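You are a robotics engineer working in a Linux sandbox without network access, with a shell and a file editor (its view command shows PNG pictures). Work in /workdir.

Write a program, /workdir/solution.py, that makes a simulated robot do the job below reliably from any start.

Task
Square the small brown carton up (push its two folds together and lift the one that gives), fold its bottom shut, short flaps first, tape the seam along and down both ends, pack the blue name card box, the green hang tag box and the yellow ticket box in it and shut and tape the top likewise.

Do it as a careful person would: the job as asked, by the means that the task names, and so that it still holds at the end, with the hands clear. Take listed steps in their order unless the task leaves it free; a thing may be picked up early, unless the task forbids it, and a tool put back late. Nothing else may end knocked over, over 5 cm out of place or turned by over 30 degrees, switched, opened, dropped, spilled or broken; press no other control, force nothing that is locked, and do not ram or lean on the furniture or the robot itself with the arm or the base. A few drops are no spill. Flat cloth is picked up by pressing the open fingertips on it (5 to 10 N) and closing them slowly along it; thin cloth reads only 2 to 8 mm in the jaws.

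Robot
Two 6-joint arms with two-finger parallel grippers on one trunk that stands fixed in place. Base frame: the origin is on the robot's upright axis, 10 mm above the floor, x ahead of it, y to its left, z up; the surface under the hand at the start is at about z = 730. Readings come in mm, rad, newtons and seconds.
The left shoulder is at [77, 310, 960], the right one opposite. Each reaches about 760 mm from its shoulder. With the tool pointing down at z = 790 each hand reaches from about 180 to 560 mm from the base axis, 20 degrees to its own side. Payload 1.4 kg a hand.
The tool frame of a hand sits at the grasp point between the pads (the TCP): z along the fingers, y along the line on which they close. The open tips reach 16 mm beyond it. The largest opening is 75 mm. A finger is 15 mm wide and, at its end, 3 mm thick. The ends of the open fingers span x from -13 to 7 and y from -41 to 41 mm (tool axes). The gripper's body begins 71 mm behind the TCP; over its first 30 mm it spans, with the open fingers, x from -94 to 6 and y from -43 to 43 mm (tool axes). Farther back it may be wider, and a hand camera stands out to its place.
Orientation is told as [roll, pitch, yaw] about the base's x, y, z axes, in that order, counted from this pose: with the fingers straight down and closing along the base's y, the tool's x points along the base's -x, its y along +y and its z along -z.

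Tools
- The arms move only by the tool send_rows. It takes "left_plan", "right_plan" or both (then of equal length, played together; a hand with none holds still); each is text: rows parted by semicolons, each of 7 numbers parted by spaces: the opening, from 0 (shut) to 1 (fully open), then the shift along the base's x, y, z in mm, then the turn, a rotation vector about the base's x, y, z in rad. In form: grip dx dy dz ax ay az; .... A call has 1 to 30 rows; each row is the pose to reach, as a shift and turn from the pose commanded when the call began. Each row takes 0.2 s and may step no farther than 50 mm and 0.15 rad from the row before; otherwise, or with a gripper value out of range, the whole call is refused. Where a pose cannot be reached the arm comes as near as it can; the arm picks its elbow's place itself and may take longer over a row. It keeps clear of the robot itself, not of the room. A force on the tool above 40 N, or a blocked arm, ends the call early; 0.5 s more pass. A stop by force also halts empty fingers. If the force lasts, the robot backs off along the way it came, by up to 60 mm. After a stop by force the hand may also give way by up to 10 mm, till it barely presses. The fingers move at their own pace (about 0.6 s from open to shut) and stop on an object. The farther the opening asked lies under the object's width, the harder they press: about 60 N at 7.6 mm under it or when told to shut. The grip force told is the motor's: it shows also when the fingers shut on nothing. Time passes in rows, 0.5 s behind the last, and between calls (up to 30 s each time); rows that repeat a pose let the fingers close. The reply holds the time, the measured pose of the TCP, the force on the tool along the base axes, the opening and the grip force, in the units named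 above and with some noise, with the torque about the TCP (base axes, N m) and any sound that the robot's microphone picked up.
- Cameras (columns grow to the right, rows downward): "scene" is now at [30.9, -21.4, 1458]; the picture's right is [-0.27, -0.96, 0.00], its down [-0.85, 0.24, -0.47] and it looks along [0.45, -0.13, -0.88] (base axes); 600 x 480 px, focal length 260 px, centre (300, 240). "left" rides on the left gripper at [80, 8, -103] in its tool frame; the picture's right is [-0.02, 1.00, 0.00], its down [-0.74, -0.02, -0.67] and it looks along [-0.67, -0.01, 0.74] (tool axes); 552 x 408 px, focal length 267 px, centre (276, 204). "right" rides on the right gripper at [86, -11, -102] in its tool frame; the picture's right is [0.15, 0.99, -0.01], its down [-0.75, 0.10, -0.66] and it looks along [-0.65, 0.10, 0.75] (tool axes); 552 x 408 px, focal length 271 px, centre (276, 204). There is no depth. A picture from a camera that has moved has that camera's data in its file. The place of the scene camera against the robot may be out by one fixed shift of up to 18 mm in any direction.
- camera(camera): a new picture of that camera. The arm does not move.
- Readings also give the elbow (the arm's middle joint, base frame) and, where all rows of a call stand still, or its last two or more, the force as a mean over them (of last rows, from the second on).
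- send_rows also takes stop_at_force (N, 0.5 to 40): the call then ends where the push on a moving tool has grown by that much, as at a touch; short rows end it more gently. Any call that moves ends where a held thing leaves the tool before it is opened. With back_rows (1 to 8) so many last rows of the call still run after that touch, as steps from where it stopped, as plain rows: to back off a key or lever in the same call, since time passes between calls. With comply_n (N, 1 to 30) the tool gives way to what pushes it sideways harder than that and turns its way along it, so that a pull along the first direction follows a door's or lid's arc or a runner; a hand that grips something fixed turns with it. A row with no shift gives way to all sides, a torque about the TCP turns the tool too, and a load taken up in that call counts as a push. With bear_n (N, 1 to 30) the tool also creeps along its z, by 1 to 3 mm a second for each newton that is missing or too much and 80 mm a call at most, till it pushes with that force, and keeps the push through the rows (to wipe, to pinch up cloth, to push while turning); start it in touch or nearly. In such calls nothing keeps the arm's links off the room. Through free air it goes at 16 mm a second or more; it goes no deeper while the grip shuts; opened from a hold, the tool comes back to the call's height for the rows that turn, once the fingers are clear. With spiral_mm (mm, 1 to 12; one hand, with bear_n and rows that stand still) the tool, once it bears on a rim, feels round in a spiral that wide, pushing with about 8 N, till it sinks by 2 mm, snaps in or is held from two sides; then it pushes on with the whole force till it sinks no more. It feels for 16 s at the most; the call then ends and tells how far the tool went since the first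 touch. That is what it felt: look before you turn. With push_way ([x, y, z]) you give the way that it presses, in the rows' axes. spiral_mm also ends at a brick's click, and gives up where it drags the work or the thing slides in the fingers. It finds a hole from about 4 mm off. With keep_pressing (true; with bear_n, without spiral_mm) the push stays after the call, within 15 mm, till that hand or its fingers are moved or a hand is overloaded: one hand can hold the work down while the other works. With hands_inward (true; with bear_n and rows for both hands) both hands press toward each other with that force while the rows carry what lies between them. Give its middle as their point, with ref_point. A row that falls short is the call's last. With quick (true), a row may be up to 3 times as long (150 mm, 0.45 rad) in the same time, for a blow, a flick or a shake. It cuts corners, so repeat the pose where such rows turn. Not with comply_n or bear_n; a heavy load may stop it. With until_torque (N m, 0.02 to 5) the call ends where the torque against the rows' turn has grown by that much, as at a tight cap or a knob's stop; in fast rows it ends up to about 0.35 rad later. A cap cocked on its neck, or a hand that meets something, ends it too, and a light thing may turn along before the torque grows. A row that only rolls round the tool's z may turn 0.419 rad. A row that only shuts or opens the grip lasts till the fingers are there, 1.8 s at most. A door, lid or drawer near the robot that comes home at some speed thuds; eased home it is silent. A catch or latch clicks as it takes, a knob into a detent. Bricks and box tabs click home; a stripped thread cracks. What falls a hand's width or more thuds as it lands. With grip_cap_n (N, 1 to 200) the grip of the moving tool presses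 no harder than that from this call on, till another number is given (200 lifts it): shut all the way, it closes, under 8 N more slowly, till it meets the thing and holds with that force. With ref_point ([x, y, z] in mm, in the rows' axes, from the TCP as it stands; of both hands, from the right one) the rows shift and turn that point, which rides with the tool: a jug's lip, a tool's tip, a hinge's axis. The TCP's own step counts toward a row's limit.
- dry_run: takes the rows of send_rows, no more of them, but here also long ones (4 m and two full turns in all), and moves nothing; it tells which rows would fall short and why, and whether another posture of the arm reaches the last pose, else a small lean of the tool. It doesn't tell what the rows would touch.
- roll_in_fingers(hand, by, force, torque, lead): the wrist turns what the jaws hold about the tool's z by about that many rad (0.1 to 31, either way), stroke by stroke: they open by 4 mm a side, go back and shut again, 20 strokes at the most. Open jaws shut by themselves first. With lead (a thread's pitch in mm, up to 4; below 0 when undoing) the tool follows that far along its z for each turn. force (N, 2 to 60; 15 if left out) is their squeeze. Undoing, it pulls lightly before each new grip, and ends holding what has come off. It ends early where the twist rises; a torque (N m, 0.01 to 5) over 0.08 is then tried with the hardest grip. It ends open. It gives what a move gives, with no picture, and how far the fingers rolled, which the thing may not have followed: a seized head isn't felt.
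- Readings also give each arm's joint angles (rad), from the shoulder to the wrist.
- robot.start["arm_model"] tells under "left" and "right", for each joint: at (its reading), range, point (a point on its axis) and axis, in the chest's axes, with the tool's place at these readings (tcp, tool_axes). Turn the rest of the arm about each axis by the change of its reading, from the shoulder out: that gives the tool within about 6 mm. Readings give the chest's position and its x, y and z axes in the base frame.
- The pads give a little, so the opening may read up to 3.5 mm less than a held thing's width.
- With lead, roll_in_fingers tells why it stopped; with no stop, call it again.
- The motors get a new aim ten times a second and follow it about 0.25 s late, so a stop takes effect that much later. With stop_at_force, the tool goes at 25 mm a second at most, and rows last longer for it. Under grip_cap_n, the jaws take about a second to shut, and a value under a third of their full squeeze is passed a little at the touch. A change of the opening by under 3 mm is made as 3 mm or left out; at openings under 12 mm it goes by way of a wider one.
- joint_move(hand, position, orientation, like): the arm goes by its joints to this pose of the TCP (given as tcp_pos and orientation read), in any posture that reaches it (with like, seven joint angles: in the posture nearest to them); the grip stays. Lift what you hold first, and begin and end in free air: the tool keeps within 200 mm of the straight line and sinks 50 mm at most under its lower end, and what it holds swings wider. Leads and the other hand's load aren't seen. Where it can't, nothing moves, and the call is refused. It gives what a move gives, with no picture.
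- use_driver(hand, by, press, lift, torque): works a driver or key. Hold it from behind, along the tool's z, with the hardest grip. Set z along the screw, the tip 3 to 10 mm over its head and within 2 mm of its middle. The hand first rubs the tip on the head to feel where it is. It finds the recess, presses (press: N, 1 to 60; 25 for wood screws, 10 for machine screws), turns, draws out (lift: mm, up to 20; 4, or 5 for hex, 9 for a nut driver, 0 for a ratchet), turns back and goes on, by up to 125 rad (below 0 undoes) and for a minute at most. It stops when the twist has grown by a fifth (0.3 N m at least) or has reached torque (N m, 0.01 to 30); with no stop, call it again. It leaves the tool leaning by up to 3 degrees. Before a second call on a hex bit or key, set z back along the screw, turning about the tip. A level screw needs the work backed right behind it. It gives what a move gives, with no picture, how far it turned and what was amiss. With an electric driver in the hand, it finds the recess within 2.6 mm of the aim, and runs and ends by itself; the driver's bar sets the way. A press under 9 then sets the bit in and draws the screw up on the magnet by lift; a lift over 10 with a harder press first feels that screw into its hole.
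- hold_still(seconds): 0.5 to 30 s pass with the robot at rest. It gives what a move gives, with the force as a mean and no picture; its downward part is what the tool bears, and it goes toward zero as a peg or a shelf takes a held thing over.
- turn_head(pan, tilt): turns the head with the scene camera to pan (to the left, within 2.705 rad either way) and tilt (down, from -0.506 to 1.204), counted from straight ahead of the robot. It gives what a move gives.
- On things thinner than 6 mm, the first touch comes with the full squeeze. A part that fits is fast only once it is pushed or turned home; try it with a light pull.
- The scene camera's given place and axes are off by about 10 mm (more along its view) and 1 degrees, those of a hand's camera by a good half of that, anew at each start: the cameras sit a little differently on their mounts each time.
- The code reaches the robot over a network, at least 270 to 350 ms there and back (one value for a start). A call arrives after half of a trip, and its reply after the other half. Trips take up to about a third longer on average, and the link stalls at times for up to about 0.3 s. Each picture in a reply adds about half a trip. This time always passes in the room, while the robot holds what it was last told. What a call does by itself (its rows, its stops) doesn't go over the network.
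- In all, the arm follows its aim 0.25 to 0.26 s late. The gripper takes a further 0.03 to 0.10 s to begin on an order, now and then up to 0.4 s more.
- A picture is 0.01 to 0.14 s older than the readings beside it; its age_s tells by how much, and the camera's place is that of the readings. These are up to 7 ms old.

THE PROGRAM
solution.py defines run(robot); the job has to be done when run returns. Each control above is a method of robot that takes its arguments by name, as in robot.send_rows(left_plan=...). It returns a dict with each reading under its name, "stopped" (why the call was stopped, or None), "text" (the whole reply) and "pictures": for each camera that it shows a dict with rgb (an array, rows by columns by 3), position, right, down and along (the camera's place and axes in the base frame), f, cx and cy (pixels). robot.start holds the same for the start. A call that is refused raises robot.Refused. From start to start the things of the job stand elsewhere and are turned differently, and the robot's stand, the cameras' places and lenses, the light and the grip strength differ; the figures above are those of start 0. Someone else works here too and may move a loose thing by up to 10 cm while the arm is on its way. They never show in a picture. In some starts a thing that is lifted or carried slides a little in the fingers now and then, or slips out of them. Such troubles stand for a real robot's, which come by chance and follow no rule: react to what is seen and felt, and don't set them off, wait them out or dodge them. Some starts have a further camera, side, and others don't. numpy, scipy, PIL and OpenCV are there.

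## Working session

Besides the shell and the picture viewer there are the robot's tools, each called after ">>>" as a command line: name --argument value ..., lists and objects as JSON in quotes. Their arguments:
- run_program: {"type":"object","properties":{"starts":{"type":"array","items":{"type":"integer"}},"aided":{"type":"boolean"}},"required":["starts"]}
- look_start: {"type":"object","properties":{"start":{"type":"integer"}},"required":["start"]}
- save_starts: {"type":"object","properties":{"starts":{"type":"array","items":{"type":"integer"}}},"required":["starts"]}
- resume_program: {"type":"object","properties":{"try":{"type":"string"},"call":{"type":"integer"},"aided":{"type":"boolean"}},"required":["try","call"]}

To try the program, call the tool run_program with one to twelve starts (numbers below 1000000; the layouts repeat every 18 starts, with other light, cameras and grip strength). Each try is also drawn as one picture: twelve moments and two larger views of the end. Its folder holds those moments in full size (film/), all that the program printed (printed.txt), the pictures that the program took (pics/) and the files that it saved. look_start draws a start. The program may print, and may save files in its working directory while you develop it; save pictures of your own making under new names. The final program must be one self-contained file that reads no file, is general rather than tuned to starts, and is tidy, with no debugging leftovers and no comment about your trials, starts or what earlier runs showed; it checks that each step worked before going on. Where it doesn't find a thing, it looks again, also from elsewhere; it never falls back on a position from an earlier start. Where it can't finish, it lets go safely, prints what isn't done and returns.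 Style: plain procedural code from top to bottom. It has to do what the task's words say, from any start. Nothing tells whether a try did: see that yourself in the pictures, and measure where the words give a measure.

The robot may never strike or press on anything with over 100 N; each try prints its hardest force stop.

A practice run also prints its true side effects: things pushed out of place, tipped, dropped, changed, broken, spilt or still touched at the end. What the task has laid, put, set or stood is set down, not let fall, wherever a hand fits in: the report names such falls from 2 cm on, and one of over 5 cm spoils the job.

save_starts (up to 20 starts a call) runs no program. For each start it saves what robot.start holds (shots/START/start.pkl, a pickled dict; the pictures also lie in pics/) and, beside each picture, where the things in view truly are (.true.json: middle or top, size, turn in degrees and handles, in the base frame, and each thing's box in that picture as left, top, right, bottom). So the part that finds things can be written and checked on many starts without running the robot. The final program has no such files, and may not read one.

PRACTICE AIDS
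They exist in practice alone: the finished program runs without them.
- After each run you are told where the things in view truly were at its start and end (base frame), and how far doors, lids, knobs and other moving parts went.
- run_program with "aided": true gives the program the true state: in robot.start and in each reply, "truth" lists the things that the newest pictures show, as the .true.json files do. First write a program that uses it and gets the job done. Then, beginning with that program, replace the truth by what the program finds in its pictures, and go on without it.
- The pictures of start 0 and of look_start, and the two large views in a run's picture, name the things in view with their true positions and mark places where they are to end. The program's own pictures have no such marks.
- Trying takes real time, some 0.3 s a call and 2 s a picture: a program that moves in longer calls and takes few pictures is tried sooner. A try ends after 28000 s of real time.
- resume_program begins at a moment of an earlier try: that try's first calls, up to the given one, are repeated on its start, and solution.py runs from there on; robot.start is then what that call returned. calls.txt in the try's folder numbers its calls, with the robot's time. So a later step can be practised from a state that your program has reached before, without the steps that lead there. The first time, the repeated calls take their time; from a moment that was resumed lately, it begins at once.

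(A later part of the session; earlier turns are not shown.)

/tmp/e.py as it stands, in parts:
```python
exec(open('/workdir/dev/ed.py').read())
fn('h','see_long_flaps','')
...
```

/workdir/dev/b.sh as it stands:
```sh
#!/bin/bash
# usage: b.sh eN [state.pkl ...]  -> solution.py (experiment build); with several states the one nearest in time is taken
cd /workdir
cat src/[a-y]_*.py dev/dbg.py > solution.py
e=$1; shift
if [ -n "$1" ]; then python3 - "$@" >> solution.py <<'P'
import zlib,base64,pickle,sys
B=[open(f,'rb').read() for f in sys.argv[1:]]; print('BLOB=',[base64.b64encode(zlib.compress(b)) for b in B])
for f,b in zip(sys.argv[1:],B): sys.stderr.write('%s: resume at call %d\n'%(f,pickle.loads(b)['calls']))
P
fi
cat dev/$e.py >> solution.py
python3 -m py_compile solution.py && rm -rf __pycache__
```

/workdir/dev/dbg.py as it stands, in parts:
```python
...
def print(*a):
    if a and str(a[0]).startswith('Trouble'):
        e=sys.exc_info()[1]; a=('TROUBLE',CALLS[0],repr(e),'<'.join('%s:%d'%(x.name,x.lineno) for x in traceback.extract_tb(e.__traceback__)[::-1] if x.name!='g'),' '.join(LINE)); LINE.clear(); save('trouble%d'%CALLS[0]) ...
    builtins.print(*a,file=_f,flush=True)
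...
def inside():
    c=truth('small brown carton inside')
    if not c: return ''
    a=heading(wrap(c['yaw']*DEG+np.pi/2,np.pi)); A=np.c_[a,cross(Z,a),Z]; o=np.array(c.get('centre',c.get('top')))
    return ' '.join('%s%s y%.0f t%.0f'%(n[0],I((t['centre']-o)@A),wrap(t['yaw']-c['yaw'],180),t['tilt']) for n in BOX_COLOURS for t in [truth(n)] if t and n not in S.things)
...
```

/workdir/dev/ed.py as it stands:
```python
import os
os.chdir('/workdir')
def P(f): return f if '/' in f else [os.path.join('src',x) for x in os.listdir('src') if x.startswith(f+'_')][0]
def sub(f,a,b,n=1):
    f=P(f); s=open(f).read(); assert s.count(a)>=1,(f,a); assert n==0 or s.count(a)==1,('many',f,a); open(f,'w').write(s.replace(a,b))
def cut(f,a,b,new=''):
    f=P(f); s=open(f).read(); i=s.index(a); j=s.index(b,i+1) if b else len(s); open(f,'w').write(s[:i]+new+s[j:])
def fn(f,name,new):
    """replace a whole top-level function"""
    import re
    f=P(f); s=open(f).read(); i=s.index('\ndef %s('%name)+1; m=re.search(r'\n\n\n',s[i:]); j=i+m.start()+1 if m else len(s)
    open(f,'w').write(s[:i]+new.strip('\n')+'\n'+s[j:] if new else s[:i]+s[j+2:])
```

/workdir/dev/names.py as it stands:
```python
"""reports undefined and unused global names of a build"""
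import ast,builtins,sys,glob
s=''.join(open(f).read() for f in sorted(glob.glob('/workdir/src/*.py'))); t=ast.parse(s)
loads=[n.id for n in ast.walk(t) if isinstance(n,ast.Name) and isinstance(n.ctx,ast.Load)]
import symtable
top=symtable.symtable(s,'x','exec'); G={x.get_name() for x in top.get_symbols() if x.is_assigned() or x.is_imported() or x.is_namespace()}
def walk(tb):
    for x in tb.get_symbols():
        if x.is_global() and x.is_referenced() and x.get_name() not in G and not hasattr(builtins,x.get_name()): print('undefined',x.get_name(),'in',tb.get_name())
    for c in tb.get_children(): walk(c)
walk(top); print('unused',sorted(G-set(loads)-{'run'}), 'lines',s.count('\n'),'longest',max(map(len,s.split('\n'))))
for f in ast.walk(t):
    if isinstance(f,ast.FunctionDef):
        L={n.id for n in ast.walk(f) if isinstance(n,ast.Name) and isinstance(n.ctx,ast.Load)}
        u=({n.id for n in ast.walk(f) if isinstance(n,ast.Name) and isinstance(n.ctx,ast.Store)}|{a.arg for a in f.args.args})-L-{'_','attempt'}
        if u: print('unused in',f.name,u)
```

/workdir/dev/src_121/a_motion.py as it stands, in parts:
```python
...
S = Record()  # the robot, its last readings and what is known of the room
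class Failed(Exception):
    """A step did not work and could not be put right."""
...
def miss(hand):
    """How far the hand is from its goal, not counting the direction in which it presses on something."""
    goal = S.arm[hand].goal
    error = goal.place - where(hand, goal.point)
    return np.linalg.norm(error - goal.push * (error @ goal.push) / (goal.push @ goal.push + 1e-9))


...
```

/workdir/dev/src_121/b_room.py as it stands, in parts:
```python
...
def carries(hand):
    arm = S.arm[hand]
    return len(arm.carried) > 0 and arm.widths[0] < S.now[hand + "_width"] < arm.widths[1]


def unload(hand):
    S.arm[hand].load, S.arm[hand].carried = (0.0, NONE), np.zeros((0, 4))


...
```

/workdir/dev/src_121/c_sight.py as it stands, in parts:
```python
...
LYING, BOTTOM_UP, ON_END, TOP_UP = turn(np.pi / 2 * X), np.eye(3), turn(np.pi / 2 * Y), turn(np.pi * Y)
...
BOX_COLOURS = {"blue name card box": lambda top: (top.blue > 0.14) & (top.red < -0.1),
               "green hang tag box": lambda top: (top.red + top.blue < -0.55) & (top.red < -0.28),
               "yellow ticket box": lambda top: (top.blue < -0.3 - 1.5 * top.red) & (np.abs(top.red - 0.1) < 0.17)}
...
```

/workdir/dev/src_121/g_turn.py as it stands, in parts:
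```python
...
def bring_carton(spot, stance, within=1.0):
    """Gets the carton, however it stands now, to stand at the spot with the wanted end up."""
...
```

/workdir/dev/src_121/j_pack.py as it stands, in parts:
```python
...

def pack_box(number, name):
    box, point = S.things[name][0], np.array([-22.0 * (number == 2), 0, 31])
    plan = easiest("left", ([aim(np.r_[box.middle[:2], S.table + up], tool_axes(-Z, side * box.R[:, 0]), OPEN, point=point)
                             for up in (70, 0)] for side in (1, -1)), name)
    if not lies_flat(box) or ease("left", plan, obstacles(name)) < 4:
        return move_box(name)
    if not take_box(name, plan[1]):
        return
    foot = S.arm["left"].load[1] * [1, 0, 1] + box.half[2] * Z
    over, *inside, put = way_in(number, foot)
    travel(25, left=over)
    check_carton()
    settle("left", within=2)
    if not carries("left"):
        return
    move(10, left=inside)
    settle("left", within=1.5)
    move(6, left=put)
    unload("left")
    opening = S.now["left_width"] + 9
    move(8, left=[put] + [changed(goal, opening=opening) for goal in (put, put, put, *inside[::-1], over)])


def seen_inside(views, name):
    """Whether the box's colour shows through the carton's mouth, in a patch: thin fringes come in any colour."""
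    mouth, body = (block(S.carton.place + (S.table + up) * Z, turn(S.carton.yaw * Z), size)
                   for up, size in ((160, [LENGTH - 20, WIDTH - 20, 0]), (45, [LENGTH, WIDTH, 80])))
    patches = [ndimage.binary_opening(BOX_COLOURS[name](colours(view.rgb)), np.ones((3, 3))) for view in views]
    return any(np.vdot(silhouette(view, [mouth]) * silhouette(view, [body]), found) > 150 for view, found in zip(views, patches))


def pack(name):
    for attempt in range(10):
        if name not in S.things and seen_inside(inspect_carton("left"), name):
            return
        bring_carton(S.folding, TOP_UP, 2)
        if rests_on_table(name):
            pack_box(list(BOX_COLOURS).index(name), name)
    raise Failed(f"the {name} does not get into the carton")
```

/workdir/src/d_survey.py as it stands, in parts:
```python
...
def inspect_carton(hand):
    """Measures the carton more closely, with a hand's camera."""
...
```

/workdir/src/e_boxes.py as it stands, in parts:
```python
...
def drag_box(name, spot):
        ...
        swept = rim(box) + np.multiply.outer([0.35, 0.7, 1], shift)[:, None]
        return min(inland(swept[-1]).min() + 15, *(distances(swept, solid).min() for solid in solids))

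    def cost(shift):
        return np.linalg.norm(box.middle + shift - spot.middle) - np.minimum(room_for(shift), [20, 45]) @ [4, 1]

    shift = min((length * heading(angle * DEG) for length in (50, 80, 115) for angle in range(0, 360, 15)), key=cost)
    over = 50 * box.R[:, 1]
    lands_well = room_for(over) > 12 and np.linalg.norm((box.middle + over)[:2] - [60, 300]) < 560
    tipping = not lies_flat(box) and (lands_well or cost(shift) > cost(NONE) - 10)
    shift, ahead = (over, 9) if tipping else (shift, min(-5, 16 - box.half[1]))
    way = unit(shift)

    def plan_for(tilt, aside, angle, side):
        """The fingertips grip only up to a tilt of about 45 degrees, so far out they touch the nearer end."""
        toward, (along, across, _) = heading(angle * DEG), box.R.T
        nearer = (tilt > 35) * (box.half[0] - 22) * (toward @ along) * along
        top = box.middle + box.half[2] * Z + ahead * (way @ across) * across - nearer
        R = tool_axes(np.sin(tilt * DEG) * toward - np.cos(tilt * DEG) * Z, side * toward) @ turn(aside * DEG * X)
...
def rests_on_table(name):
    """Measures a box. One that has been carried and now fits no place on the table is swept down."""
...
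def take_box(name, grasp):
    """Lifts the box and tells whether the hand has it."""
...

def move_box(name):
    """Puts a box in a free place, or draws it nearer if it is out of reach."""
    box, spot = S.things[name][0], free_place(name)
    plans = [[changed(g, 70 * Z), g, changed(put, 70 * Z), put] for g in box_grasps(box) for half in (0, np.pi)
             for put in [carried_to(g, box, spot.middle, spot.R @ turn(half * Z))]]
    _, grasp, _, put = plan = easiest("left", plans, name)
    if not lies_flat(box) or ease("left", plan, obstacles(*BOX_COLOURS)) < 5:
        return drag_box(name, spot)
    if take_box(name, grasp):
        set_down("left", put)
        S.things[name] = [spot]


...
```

View /workdir/dev/m1.png

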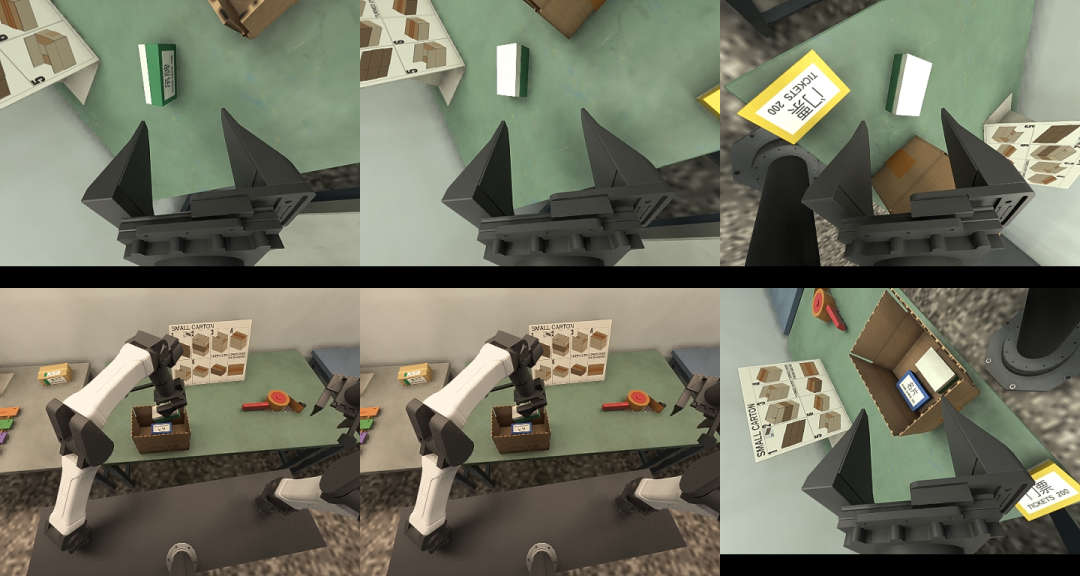

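```bash
cd /workdir && python3 - <<'E'
exec(open('/workdir/dev/ed.py').read())
sub('e','(shift, min(-5, 16 - box.half[1]))','(shift, -13)')
sub('e','[60, 300]) < 560','[60, 300]) < 600')
sub('j','''def pack_box(number, name):
''','''def pack_box(number, name):
    """Tells whether the hand had the box all the way to its place in the carton."""
''')
sub('j','''        return move_box(name)
    if not take_box(name, plan[1]):
        return
''','''        move_box(name)
        return False
    if not take_box(name, plan[1]):
        return False
''')
sub('j','''    if not carries("left"):
        return
''','''    if not carries("left"):
        return False
''')
sub('j','''    unload("left")
''','''    laid = carries("left") and miss("left") < 15
    unload("left")
''')
sub('j','''*inside[::-1], over)])
''','''*inside[::-1], over)])
    return laid
''')
fn('j','pack','''def pack(name):
    """Goes on till the box is seen in the carton. One that has tumbled onto its lid shows no colour, and is known by feel."""
    laid = False
    for attempt in range(10):
        if name not in S.things and (seen_inside(inspect_carton("left"), name) or laid):
            return
        bring_carton(S.folding, TOP_UP, 2)
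        laid = rests_on_table(name) and pack_box(list(BOX_COLOURS).index(name), name)
    raise Failed(f"the {name} does not get into the carton")
''')
E
python3 dev/names.py && echo "hook('pack_box',lambda r,*a: r and print('LAID',r))" >> dev/dbg.py && dev/b.sh e194 dev/s194.pkl
```

```text
unused [] lines 2640 longest 136dev/s194.pkl: resume at call 433
```

```bash
cd /workdir; ls runs | tail -8; cat dev/b.sh; cat dev/final.sh; head -c 600 solution.py; tail -30 solution.py | cut -c1-200; python3 -c "import ast;ast.parse(open('solution.py').read());print('ok')"
```

```text
121_start190
121_start192
121_start194
121_start195
121_start197
121_start204
123_start194
124_start194
#!/bin/bash
# usage: b.sh eN [state.pkl ...]  -> solution.py (experiment build); with several states the one nearest in time is taken
cd /workdir
cat src/[a-y]_*.py dev/dbg.py > solution.py
e=$1; shift
if [ -n "$1" ]; then python3 - "$@" >> solution.py <<'P'
import zlib,base64,pickle,sys
B=[open(f,'rb').read() for f in sys.argv[1:]]; print('BLOB=',[base64.b64encode(zlib.compress(b)) for b in B])
for f,b in zip(sys.argv[1:],B): sys.stderr.write('%s: resume at call %d\n'%(f,pickle.loads(b)['calls']))
P
fi
cat dev/$e.py >> solution.py
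python3 -m py_compile solution.py && rm -rf __pycache__
#!/bin/bash
cd /workdir; cat src/*.py > solution.py; python3 -m py_compile solution.py && rm -rf __pycache__; wc solution.py
import re
from contextlib import suppress
from functools import partial
from itertools import product
from types import SimpleNamespace as Record

import cv2
import numpy as np
from scipy import ndimage, optimize
from scipy.spatial.transform import Rotation

# Lengths are in mm, angles in rad and forces in N, in the robot's base frame.
HANDS = ("left", "right")
SIDE = {"left": 1, "right": -1}
X, Y, Z = np.eye(3)
NONE = np.zeros(3)
DEG = np.pi / 180

S = Record()  # the robot, its last readings and what is known of the room


class Failed(Exception):
    """A step did not work and could not be         def goal(v): 
            R=chain('left',[-0.5,0,np.pi/2,*v[:3]])[1]; d=unit(R@S.camera['left'].axes@[v[3],v[4],1]); return aim(t-v[5]*d,R,OPEN,point=S.camera['left'].place),d
        def score(v):
            g,d=goal(v); q=posture('left',g); return min(0,joint_margin(q)-0.1)*10+min(0,clearance('left',q,OPEN,solids,oa)-25)/10-sgn*d@u+min(0,-d[2]-0.5)*2
        v=best_by_trial(score,[0,-1.4,-2,-.8,-.6,130],[2.6,1.4,2,.8,-.1,260]); g,d=goal(v); print(d,score(v))
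        travel(left=goal_at('left',posture('left',g),OPEN)); w=look('left'); side=cross(Z,u)
        for o,a,n in ((t+20*Z-sgn*125*u,sgn*u,125),(t+20*Z,-Z,100)):
            A,B=np.meshgrid(np.arange(0,n,.4),np.arange(-60,60,.4)); im=sample(w.rgb,project(w,o+A[...,None]*a+B[...,None]*side)); ims.append(im*170/np.percentile(im,95))
    cv2.imwrite('ends_%d.png'%CALLS[0],np.clip(np.hstack([ims[1][:,::-1],ims[0][:,::-1],ims[2],ims[3]]),0,255).astype(np.uint8)[...,::-1]); park('left')
def _(r,c,hinge,a):
    v=SEEN['scene']; u=heading(c.yaw); o=carton_with(c,shear=a,place=hinge-(LENGTH-WIDTH*np.cos(a))/2*u); t=carton_with(o,shear=FLAT,stance=turn(-a*WIDTH/(LENGTH+WIDTH)*Y)@LYING)
    print('GIVES',CALLS[0],r,'%.2f %.2f'%(refit_carton([v],o,leeway(0.03))[1],refit_carton([v],t)[1]),'span %.1f'%np.linalg.norm(where('left')-where('right',TIP+[0,-12,0])),'z',I([where('left')[2]-S.t
hook('fold_gives',_)
hook('check_carton',lambda r: SHARE[0]<0.3 and print('  check',CALLS[0],caller().split('<')[-1],'%.2f'%SHARE[0]))
hook('taped_share',lambda r: print('TAPED %.2f'%r))
def true_rot():
    t=truth('red tape gun')
    if not t: return ''
    G=true_pose('right')[1]@S.held.axes; h=np.array(t['handles'][0])-t['centre']; a=np.zeros(3)
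    def res(a): g=G@turn(a*DEG); return np.r_[wrap(bearing(g[:,0])/DEG-t['yaw'],180)/0.3,(np.arccos(g[2,2])/DEG-t['tilt'])/.3,(g@[-94,-17,0]-h)/.5]
    for _ in range(4): a=a-np.linalg.lstsq(np.column_stack([(res(a+.01*e)-res(a))/.01 for e in np.eye(3)]),res(a),rcond=None)[0]
    return I(a)
FITTED=[0]; hook('gun_in_hand',lambda r,s: FITTED.__setitem__(0,(r,s)))
hook('see_gun_in_hand',lambda r: LINE.append('<%s %s>'%(I(FITTED[0][1]) if FITTED[0][0] is S.held else 'NOSEAT',true_rot())))
hook('pack_box',lambda r,*a: r and print('LAID',r))
BLOB= [b'eJx8vWmsrWl6HdTdthPLQ2RbURQEQi0LIQs6RQ1d7u6AVR3nR0lp2YCjoIjQscvVtweru6pSXS27ISBEYtld9wx7+PZ0zq26w5n2PM/7nHtv5Q+xlIQIgQLiB0bCMlYkwIpQSADBu4bn3bu6UUpbp87dZ4/f/va73vU8a63nP//hWv9HP8H//tPi545+6K2
def main(robot):
    S.now=robot.hold_still(seconds=0.5)
    for h in HANDS: take_stock(h,aim(NONE,TOOL_DOWN,min(OPEN,S.now[h+'_width']))); relax(h)
    steps(11,12)
ok
```

```bash
cd /workdir; cat src/j_pack.py
```

```text
# ---------------------------------------------------------------- packing

# Two boxes lie lengthwise along the long walls and the third across them, all in the middle: so the short flaps
# can still be folded past level.
FLOOR = 2 * BOARD


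def way_in(number, foot):
    """The goals by which a box, with its foot at this point of the tool, goes from above the carton to its place."""
    ahead = heading(wrap(S.carton.yaw + np.pi / 2, np.pi))
    wall = (WIDTH - S.now["left_width"]) / 2
    if number == 2:
        stops = [(-12, up, 0) for up in (195, 140, 100, BOX_SIZE[2] + 20, BOX_SIZE[2] - 2)]
    else:
        stops = [(side * aside, up, side * tilt) for side in [(1, -1)[number]]
                 for aside, up, tilt in ((0, 195, 0), (0, 140, 0), (0, 100, 0), (wall, 50, 14), (wall, 4, 14))]
    goals, body = [], np.array([0, 0, -90.0])
    for aside, up, tilt in stops:
        R = tool_axes(np.sin(tilt * DEG) * ahead - np.cos(tilt * DEG) * Z, -ahead if number == 2 else cross(Z, ahead))
        place = S.carton.place + aside * ahead + (S.table + FLOOR + up) * Z + R @ (body - foot)
        swung = [aim(place + R_ @ (foot - body), R_, point=foot)
                 for swing in range(0, 1 + int(up / 6), 3) for R_ in [turn(-swing * DEG * ahead) @ R]]
        goals.append(max(swung, key=lambda goal: min(5 * DEG, reach_margin("left", [goal]))))
    return goals


def pack_box(number, name):
    """Tells whether the hand had the box all the way to its place in the carton."""
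    box, point = S.things[name][0], np.array([-22.0 * (number == 2), 0, 31])
    plan = easiest("left", ([aim(np.r_[box.middle[:2], S.table + up], tool_axes(-Z, side * box.R[:, 0]), OPEN, point=point)
                             for up in (70, 0)] for side in (1, -1)), name)
    if not lies_flat(box) or ease("left", plan, obstacles(name)) < 4:
        move_box(name)
        return False
    if not take_box(name, plan[1]):
        return False
    foot = S.arm["left"].load[1] * [1, 0, 1] + box.half[2] * Z
    over, *inside, put = way_in(number, foot)
    travel(25, left=over)
    check_carton()
    settle("left", within=2)
    if not carries("left"):
        return False
    move(10, left=inside)
    settle("left", within=1.5)
    move(6, left=put)
    laid = carries("left") and miss("left") < 15
    unload("left")
    opening = S.now["left_width"] + 9
    move(8, left=[put] + [changed(goal, opening=opening) for goal in (put, put, put, *inside[::-1], over)])
    return laid


def seen_inside(views, name):
    """Whether the box's colour shows through the carton's mouth, in a patch: thin fringes come in any colour."""
    mouth, body = (block(S.carton.place + (S.table + up) * Z, turn(S.carton.yaw * Z), size)
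                   for up, size in ((160, [LENGTH - 20, WIDTH - 20, 0]), (45, [LENGTH, WIDTH, 80])))
    patches = [ndimage.binary_opening(BOX_COLOURS[name](colours(view.rgb)), np.ones((3, 3))) for view in views]
    return any(np.vdot(silhouette(view, [mouth]) * silhouette(view, [body]), found) > 150 for view, found in zip(views, patches))


def pack(name):
    """Goes on till the box is seen in the carton. One that has tumbled onto its lid shows no colour, and is known by feel."""
    laid = False
    for attempt in range(10):
        if name not in S.things and (seen_inside(inspect_carton("left"), name) or laid):
            return
        bring_carton(S.folding, TOP_UP, 2)
        laid = rests_on_table(name) and pack_box(list(BOX_COLOURS).index(name), name)
    raise Failed(f"the {name} does not get into the carton")
```

>>> resume_program --try "121_start194" --call 432

```text
start 194: the program ran to its end; ended at 1434 s after 117 calls; force stops 0; side effects: none; picture: runs/125_start194/film.png
truly, at the start (base frame, mm): blue name card box middle [530.0, -48.0, 767.0], turned 75.0 degrees; small brown carton inside top [495.0, -238.0, 822.0], turned -115.0 degrees; green hang tag box middle [654.0, 31.0, 767.0], turned -136.0 degrees; yellow ticket box middle [401.0, 11.0, 767.0], turned 100.0 degrees; small brown carton back bottom flap middle [399.0, -348.0, 759.0], turned to 0.0 degrees (shut 90.0, open 0.0); small brown carton front bottom flap middle [458.0, -220.0, 750.0], turned to 0.0 degrees (shut 90.0, open 0.0); small brown carton left bottom flap middle [478.0, -186.0, 756.0], turned to 0.0 degrees (shut 90.0, open 0.0); small brown carton back wall middle [473.0, -381.0, 759.0], turned to 178.0 degrees (shut 90.0, open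 0.0); small brown carton left wall middle [548.0, -218.0, 756.0], turned to 2.0 degrees (shut 90.0, open 0.0); small brown carton back top flap middle [547.0, -415.0, 759.0], turned to 0.0 degrees (shut 90.0, open 0.0); small brown carton front top flap middle [605.0, -288.0, 750.0], turned to 0.0 degrees (shut 90.0, open 0.0); small brown carton left top flap middle [619.0, -250.0, 756.0], turned to 0.0 degrees (shut 90.0, open 0.0)
truly, at the end (base frame, mm): small brown carton middle [478.0, 14.0, 796.0], turned -93.0 degrees; blue name card box middle [448.0, 18.0, 774.0], turned 87.0 degrees; small brown carton inside top [406.0, 18.0, 756.0], turned -93.0 degrees; green hang tag box middle [375.0, 22.0, 774.0], turned 87.0 degrees; yellow ticket box middle [392.0, 15.0, 810.0], turned 176.0 degrees; small brown carton left top flap middle [412.0, 126.0, 873.0], turned to 1.1 degrees (shut 90.0, open 0.0); small brown carton back top flap middle [333.0, 16.0, 877.0], turned to -1.5 degrees (shut 90.0, open 0.0); small brown carton front top flap middle [478.0, 14.0, 877.0], turned to 0.3 degrees (shut 90.0, open 0.0); small brown carton left wall middle [412.0, 127.0, 796.0], turned to 87.7 degrees (shut 90.0, open 0.0); small brown carton back wall middle [334.0, 16.0, 796.0], turned to 92.3 degrees (shut 90.0, open 0.0); small brown carton right top flap middle [400.0, -96.0, 873.0], turned to 1.2 degrees (shut 90.0, open 0.0); small brown carton left bottom flap middle [411.0, 91.0, 754.0], turned to 89.8 degrees (shut 90.0, open 0.0); small brown carton back bottom flap middle [370.0, 14.0, 750.0], turned to 90.2 degrees (shut 90.0, open 0.0); small brown carton front bottom flap middle [442.0, 16.0, 750.0], turned to 90.2 degrees (shut 90.0, open 0.0);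 small brown carton right wall middle [400.0, -97.0, 796.0], turned to 87.7 degrees (shut 90.0, open 0.0); small brown carton right bottom flap middle [401.0, -61.0, 754.0], turned to 89.8 degrees (shut 90.0, open 0.0)
truly, parts that move: small brown carton back bottom flap turns from 90 (shut) to 0 (open) degrees: 0 at the start, 0 to 90.2 on the way, 90.2 at the end; small brown carton front bottom flap turns from 90 (shut) to 0 (open) degrees: 0 at the start, 0 to 90.2 on the way, 90.2 at the end; small brown carton left bottom flap turns from 90 (shut) to 0 (open) degrees: 0 at the start, 0 to 89.9 on the way, 89.8 at the end; small brown carton back wall turns from 90 (shut) to 0 (open) degrees: 178 at the start, 92.3 to 178 on the way, 92.3 at the end; small brown carton left wall turns from 90 (shut) to 0 (open) degrees: 2 at the start, 2 to 87.7 on the way, 87.7 at the end; small brown carton back top flap turns from 90 (shut) to 0 (open) degrees: 0 at the start, -2.1 to 0.9 on the way, -1.5 at the end; small brown carton front top flap turns from 90 (shut) to 0 (open) degrees: 0 at the start, 0 to 0.4 on the way, 0.3 at the end; small brown carton left top flap turns from 90 (shut) to 0 (open) degrees: 0 at the start, 0 to 1.1 on the way, 1.1 at the end
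```

```bash
cd /workdir; dev/final.sh; cut -c1-200 runs/125_start194/out.txt | tail -60; python3 dev/names.py; cat src/e_boxes.py
```

```text
  2640  16055 122710 solution.py
RELAX 435 left main<run
RELAX 436 right main<run
STEP 11 packing the green hang tag box call 436 t 1154.2 cpu 0
  meas 438 l green ok 0.25 [619 65] -136
   easiest pack_box<pack left -39
   easiest move_box<pack_box left -19
DRAG 438 green hang tag box [619 65] [506 240]
  meas 446 l green ok 0.91 [599 93] 46
   easiest pack_box<pack left -23
   easiest move_box<pack_box left -5
DRAG 446 green hang tag box [599 93] [506 240]
  meas 454 l green ok 0.88 [543 180] 46
   easiest pack_box<pack left -8
   easiest move_box<pack_box left -0
DRAG 454 green hang tag box [543 180] [506 240]
  meas 458 l green ok 0.91 [506 245] 47
  meas 461 l green ok 0.88 [509 248] 47
TAKE 467 green True 54.7
NOTE 468 travel<pack_box ['heard: thud', 'stopped in row 8 (left hand): the held thing left the tool; '] [-12 40 52 68 -5 -23]
INSPECT [413 18] [-93 90 90 90 90 90 1 0 1 -0] |  
INSIDE green hang tag box False
  meas 481 s green NO 0.47 [0 0] 0
SEARCH 481
  meas 484 s green NO 0.47 [0 0] 0
  meas 487 s green NO 0.47 [0 0] 0
  meas 489 l green NO 0.47 [0 0] 0
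  meas 491 l green NO 0.02 [488 186] 114
  meas 493 l green NO 0.02 [0 0] 0
  meas 495 l green ok 0.90 [525 183] 24
  meas 497 l green NO 0.90 [0 0] 0
  meas 499 l green ok 0.83 [525 183] 23
   easiest pack_box<pack left 5
  meas 501 l green ok 0.86 [526 182] 23
TAKE 506 green True 54.7
LAID True
INSPECT [402 17] [-94 89 90 90 90 90 0 -0 1 0] |  
INSIDE green hang tag box False
STEP 12 packing the yellow ticket box call 526 t 1377.1 cpu 12
  meas 528 l yellow ok 0.90 [379 323] 5
  meas 530 l yellow ok 0.13 [381 326] 4
TAKE 536 yellow True 54.7
LAID True
INSPECT [403 17] [-93 88 90 90 90 90 -0 1 2 1] |  
INSIDE yellow ticket box True
DONE call 550 t 1433.5
unused [] lines 2640 longest 136

# ---------------------------------------------------------------- handling the boxes

BOX_GRIP, BOX_WEIGHT = 20, 1.8


def box_grasps(box):
    """Ways to take a box across its width: by its middle and upright first."""
    return [aim(np.r_[box.middle[:2], S.table + 19] + along * side, tool_axes(np.sin(tilt) * side - np.cos(tilt) * Z, side),
                OPEN, point=np.array([0, 0, 6.0]))
            for along in (0, 20, -20) for tilt in np.array([0, -10, 10, -20, 20, -30, 30, -40]) * DEG
            for side in (box.R[:, 0], -box.R[:, 0])]


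def carried_to(goal, solid, middle, R):
    """The goal that goes along when the solid is put at this middle with these axes."""
    change = R @ solid.R.T
    return changed(goal, place=middle + change @ (goal.place - solid.middle), R=change @ goal.R)


def lies_flat(box):
    return box.half[2] < box.half[1]


def drag_box(name, spot):
    """With the fingertips on top of a box, drags it some way toward the spot.

    One on edge is tipped flat instead, by its leading edge, once it has room to land within easy reach."""
    box, solids = S.things[name][0], obstacles(name)

    def room_for(shift):
        swept = rim(box) + np.multiply.outer([0.35, 0.7, 1], shift)[:, None]
        return min(inland(swept[-1]).min() + 15, *(distances(swept, solid).min() for solid in solids))

    def cost(shift):
        return np.linalg.norm(box.middle + shift - spot.middle) - np.minimum(room_for(shift), [20, 45]) @ [4, 1]

    shift = min((length * heading(angle * DEG) for length in (50, 80, 115) for angle in range(0, 360, 15)), key=cost)
    over = 50 * box.R[:, 1]
    lands_well = room_for(over) > 12 and np.linalg.norm((box.middle + over)[:2] - [60, 300]) < 600
    tipping = not lies_flat(box) and (lands_well or cost(shift) > cost(NONE) - 10)
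    shift, ahead = (over, 9) if tipping else (shift, -13)
    way = unit(shift)

    def plan_for(tilt, aside, angle, side):
        """The fingertips grip only up to a tilt of about 45 degrees, so far out they touch the nearer end."""
        toward, (along, across, _) = heading(angle * DEG), box.R.T
        nearer = (tilt > 35) * (box.half[0] - 22) * (toward @ along) * along
        top = box.middle + box.half[2] * Z + ahead * (way @ across) * across - nearer
        R = tool_axes(np.sin(tilt * DEG) * toward - np.cos(tilt * DEG) * Z, side * toward) @ turn(aside * DEG * X)
        return [aim(top + step, R, 20 if lies_flat(box) and not aside else 0) for step in (30 * Z, NONE, shift / 2, shift)]

    def merit(choice):
        hand, (tilt, aside), angle, side = choice
        plan = plan_for(tilt, aside, angle, side)
        margin = reach_margin(hand, plan) / DEG
        room = room_along(hand, plan + [changed(plan[-1], 30 * Z, opening=OPEN)], solids) if margin > 0 else -20
        return min(margin, 3) + min(margin, 15) / 8 + min(room, 22) / 3 - max(tilt - 35, 0) / 3 - abs(aside) / 40

    leans = [(tilt, 0) for tilt in (15, 25, 35, 38, 40, 42, 44)] + [(tilt, aside) for tilt in (0, 20) for aside in (-18, 18)]
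    hand, lean, angle, side = max(product(HANDS, leans, range(0, 360, 15), (-1, 1)), key=merit)
    above, touch, _, end = plan_for(*lean, angle, side)
    park(other(hand))
    travel(**{hand: above})
    settle(hand, within=2)
    move(8, **{hand: [touch, changed(touch, push=-9 * Z), changed(end, push=3 * way - 9 * Z), end, changed(end, 30 * Z)]})
    S.things[name] = [block(box.middle + shift, box.R, 2 * box.half)]
    park("right")


def sweep_box(name):
    """Pushes a box off what it has fallen on, with the fingertips passing just over a box that lies flat."""
    place, solids = np.r_[S.things[name][0].middle[:2], S.table], obstacles(name)

    def room(way):
        landing = place + 110 * way
        return min(inland(landing), 560 - np.linalg.norm(landing[:2] - [60, 300]), *(distances(landing, solid) for solid in solids))

    leans = [(way, tool_axes(0.4 * far * unit(place * [1, 1, 0] - [60, 300, 0]) - Z, side * way))
             for way in sorted(map(heading, np.arange(0, 360, 20) * DEG), key=room, reverse=True) for far in (0, 1) for side in (1, -1)]
    start, *stroke = easiest("left", ([aim(place + along * way + up * Z, R, 40)
                                       for along, up in ((-90, 110), (-90, 43), (0, 43), (65, 43), (55, 110))]
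                                      for way, R in leans), *BOX_COLOURS)
    travel(left=start)
    move(10, left=stroke)


def rests_on_table(name):
    """Measures a box. One that has been carried and now fits no place on the table is swept down."""
    if look_over(name) or name not in S.lifted:
        return True
    S.lifted.remove(name)
    sweep_box(name)
    return False


def take_box(name, grasp):
    """Lifts the box and tells whether the hand has it."""
    known = S.things[name][0]
    travel(left=changed(grasp, 70 * Z))
    if not still_there(name):
        return False
    box = S.things.pop(name)[0]
    S.lifted.add(name)
    grasp = changed(grasp, (box.middle - known.middle) * [1, 1, 0])
    move(12, left=changed(grasp, 40 * Z))
    settle("left", within=1.5)
    move(8, left=grasp)
    return take_up("left", BOX_GRIP, (45, 68), BOX_WEIGHT, box.middle, corners(box), np.zeros(8))


def free_place(name):
    """The nearest place for a box that is out of the way. The box to be packed next gets one where it can be taken upright."""
    box, shoulder = S.things[name][0], np.array([60, 300, S.table + 15])
    first = next(name for name in BOX_COLOURS if name in S.things)
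    places = np.c_[MAP[::4, ::4].reshape(-1, 2), np.full(MAP[::4, ::4, 0].size, shoulder[2])]
    radius = np.linalg.norm(places - shoulder, axis=1)
    ends = places + np.array([-22, 22])[:, None, None] * (places - shoulder) / radius[:, None]
    solids = obstacles(name) if name == first else obstacles(name) + [free_place(first)]
    room = np.min([distances(ends, solid) - 72 for solid in solids]
                  + [distances(ends, solid) - 42 for solid in S.zone] + [inland(ends) - 48], axis=(0, 1))
    room = np.min([room, radius - 270, 450 - radius if name == first else (520 - radius) / 6, places[:, 0] - 290], axis=0)
    best = np.argmin(np.linalg.norm(places - box.middle, axis=1) - 20 * np.minimum(room, 0))
    spot = block(np.r_[places[best, :2], box.middle[2]], turn(bearing(places[best] - shoulder) * Z), 2 * box.half)
    spot.cramped = room[best] < -5
    return spot


def move_box(name):
    """Puts a box in a free place, or draws it nearer if it is out of reach."""
    box, spot = S.things[name][0], free_place(name)
    plans = [[changed(g, 70 * Z), g, changed(put, 70 * Z), put] for g in box_grasps(box) for half in (0, np.pi)
             for put in [carried_to(g, box, spot.middle, spot.R @ turn(half * Z))]]
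    _, grasp, _, put = plan = easiest("left", plans, name)
    if not lies_flat(box) or ease("left", plan, obstacles(*BOX_COLOURS)) < 5:
        return drag_box(name, spot)
    if take_box(name, grasp):
        set_down("left", put)
        S.things[name] = [spot]


def clear_boxes():
    """Moves the boxes out of the zone in which the carton is handled, and to where they are easy to take."""
    def urgency(name):
        box, spot = S.things[name][0], free_place(name)
        if np.linalg.norm(spot.middle - box.middle) < 25:
            return 0
        if box.middle[0] < 270 or min(distances(rim(box), solid).min() for solid in S.zone) < 0:
            return 2
        return int(np.linalg.norm(box.middle[:2] - [60, 300]) > 545 and not spot.cramped)

    for attempt in range(16):
        name = max(BOX_COLOURS, key=lambda name: (urgency(name), S.things[name][0].middle[1]))
        if not urgency(name):
            return
        if rests_on_table(name):
            move_box(name)
        look_round(*BOX_COLOURS)
```

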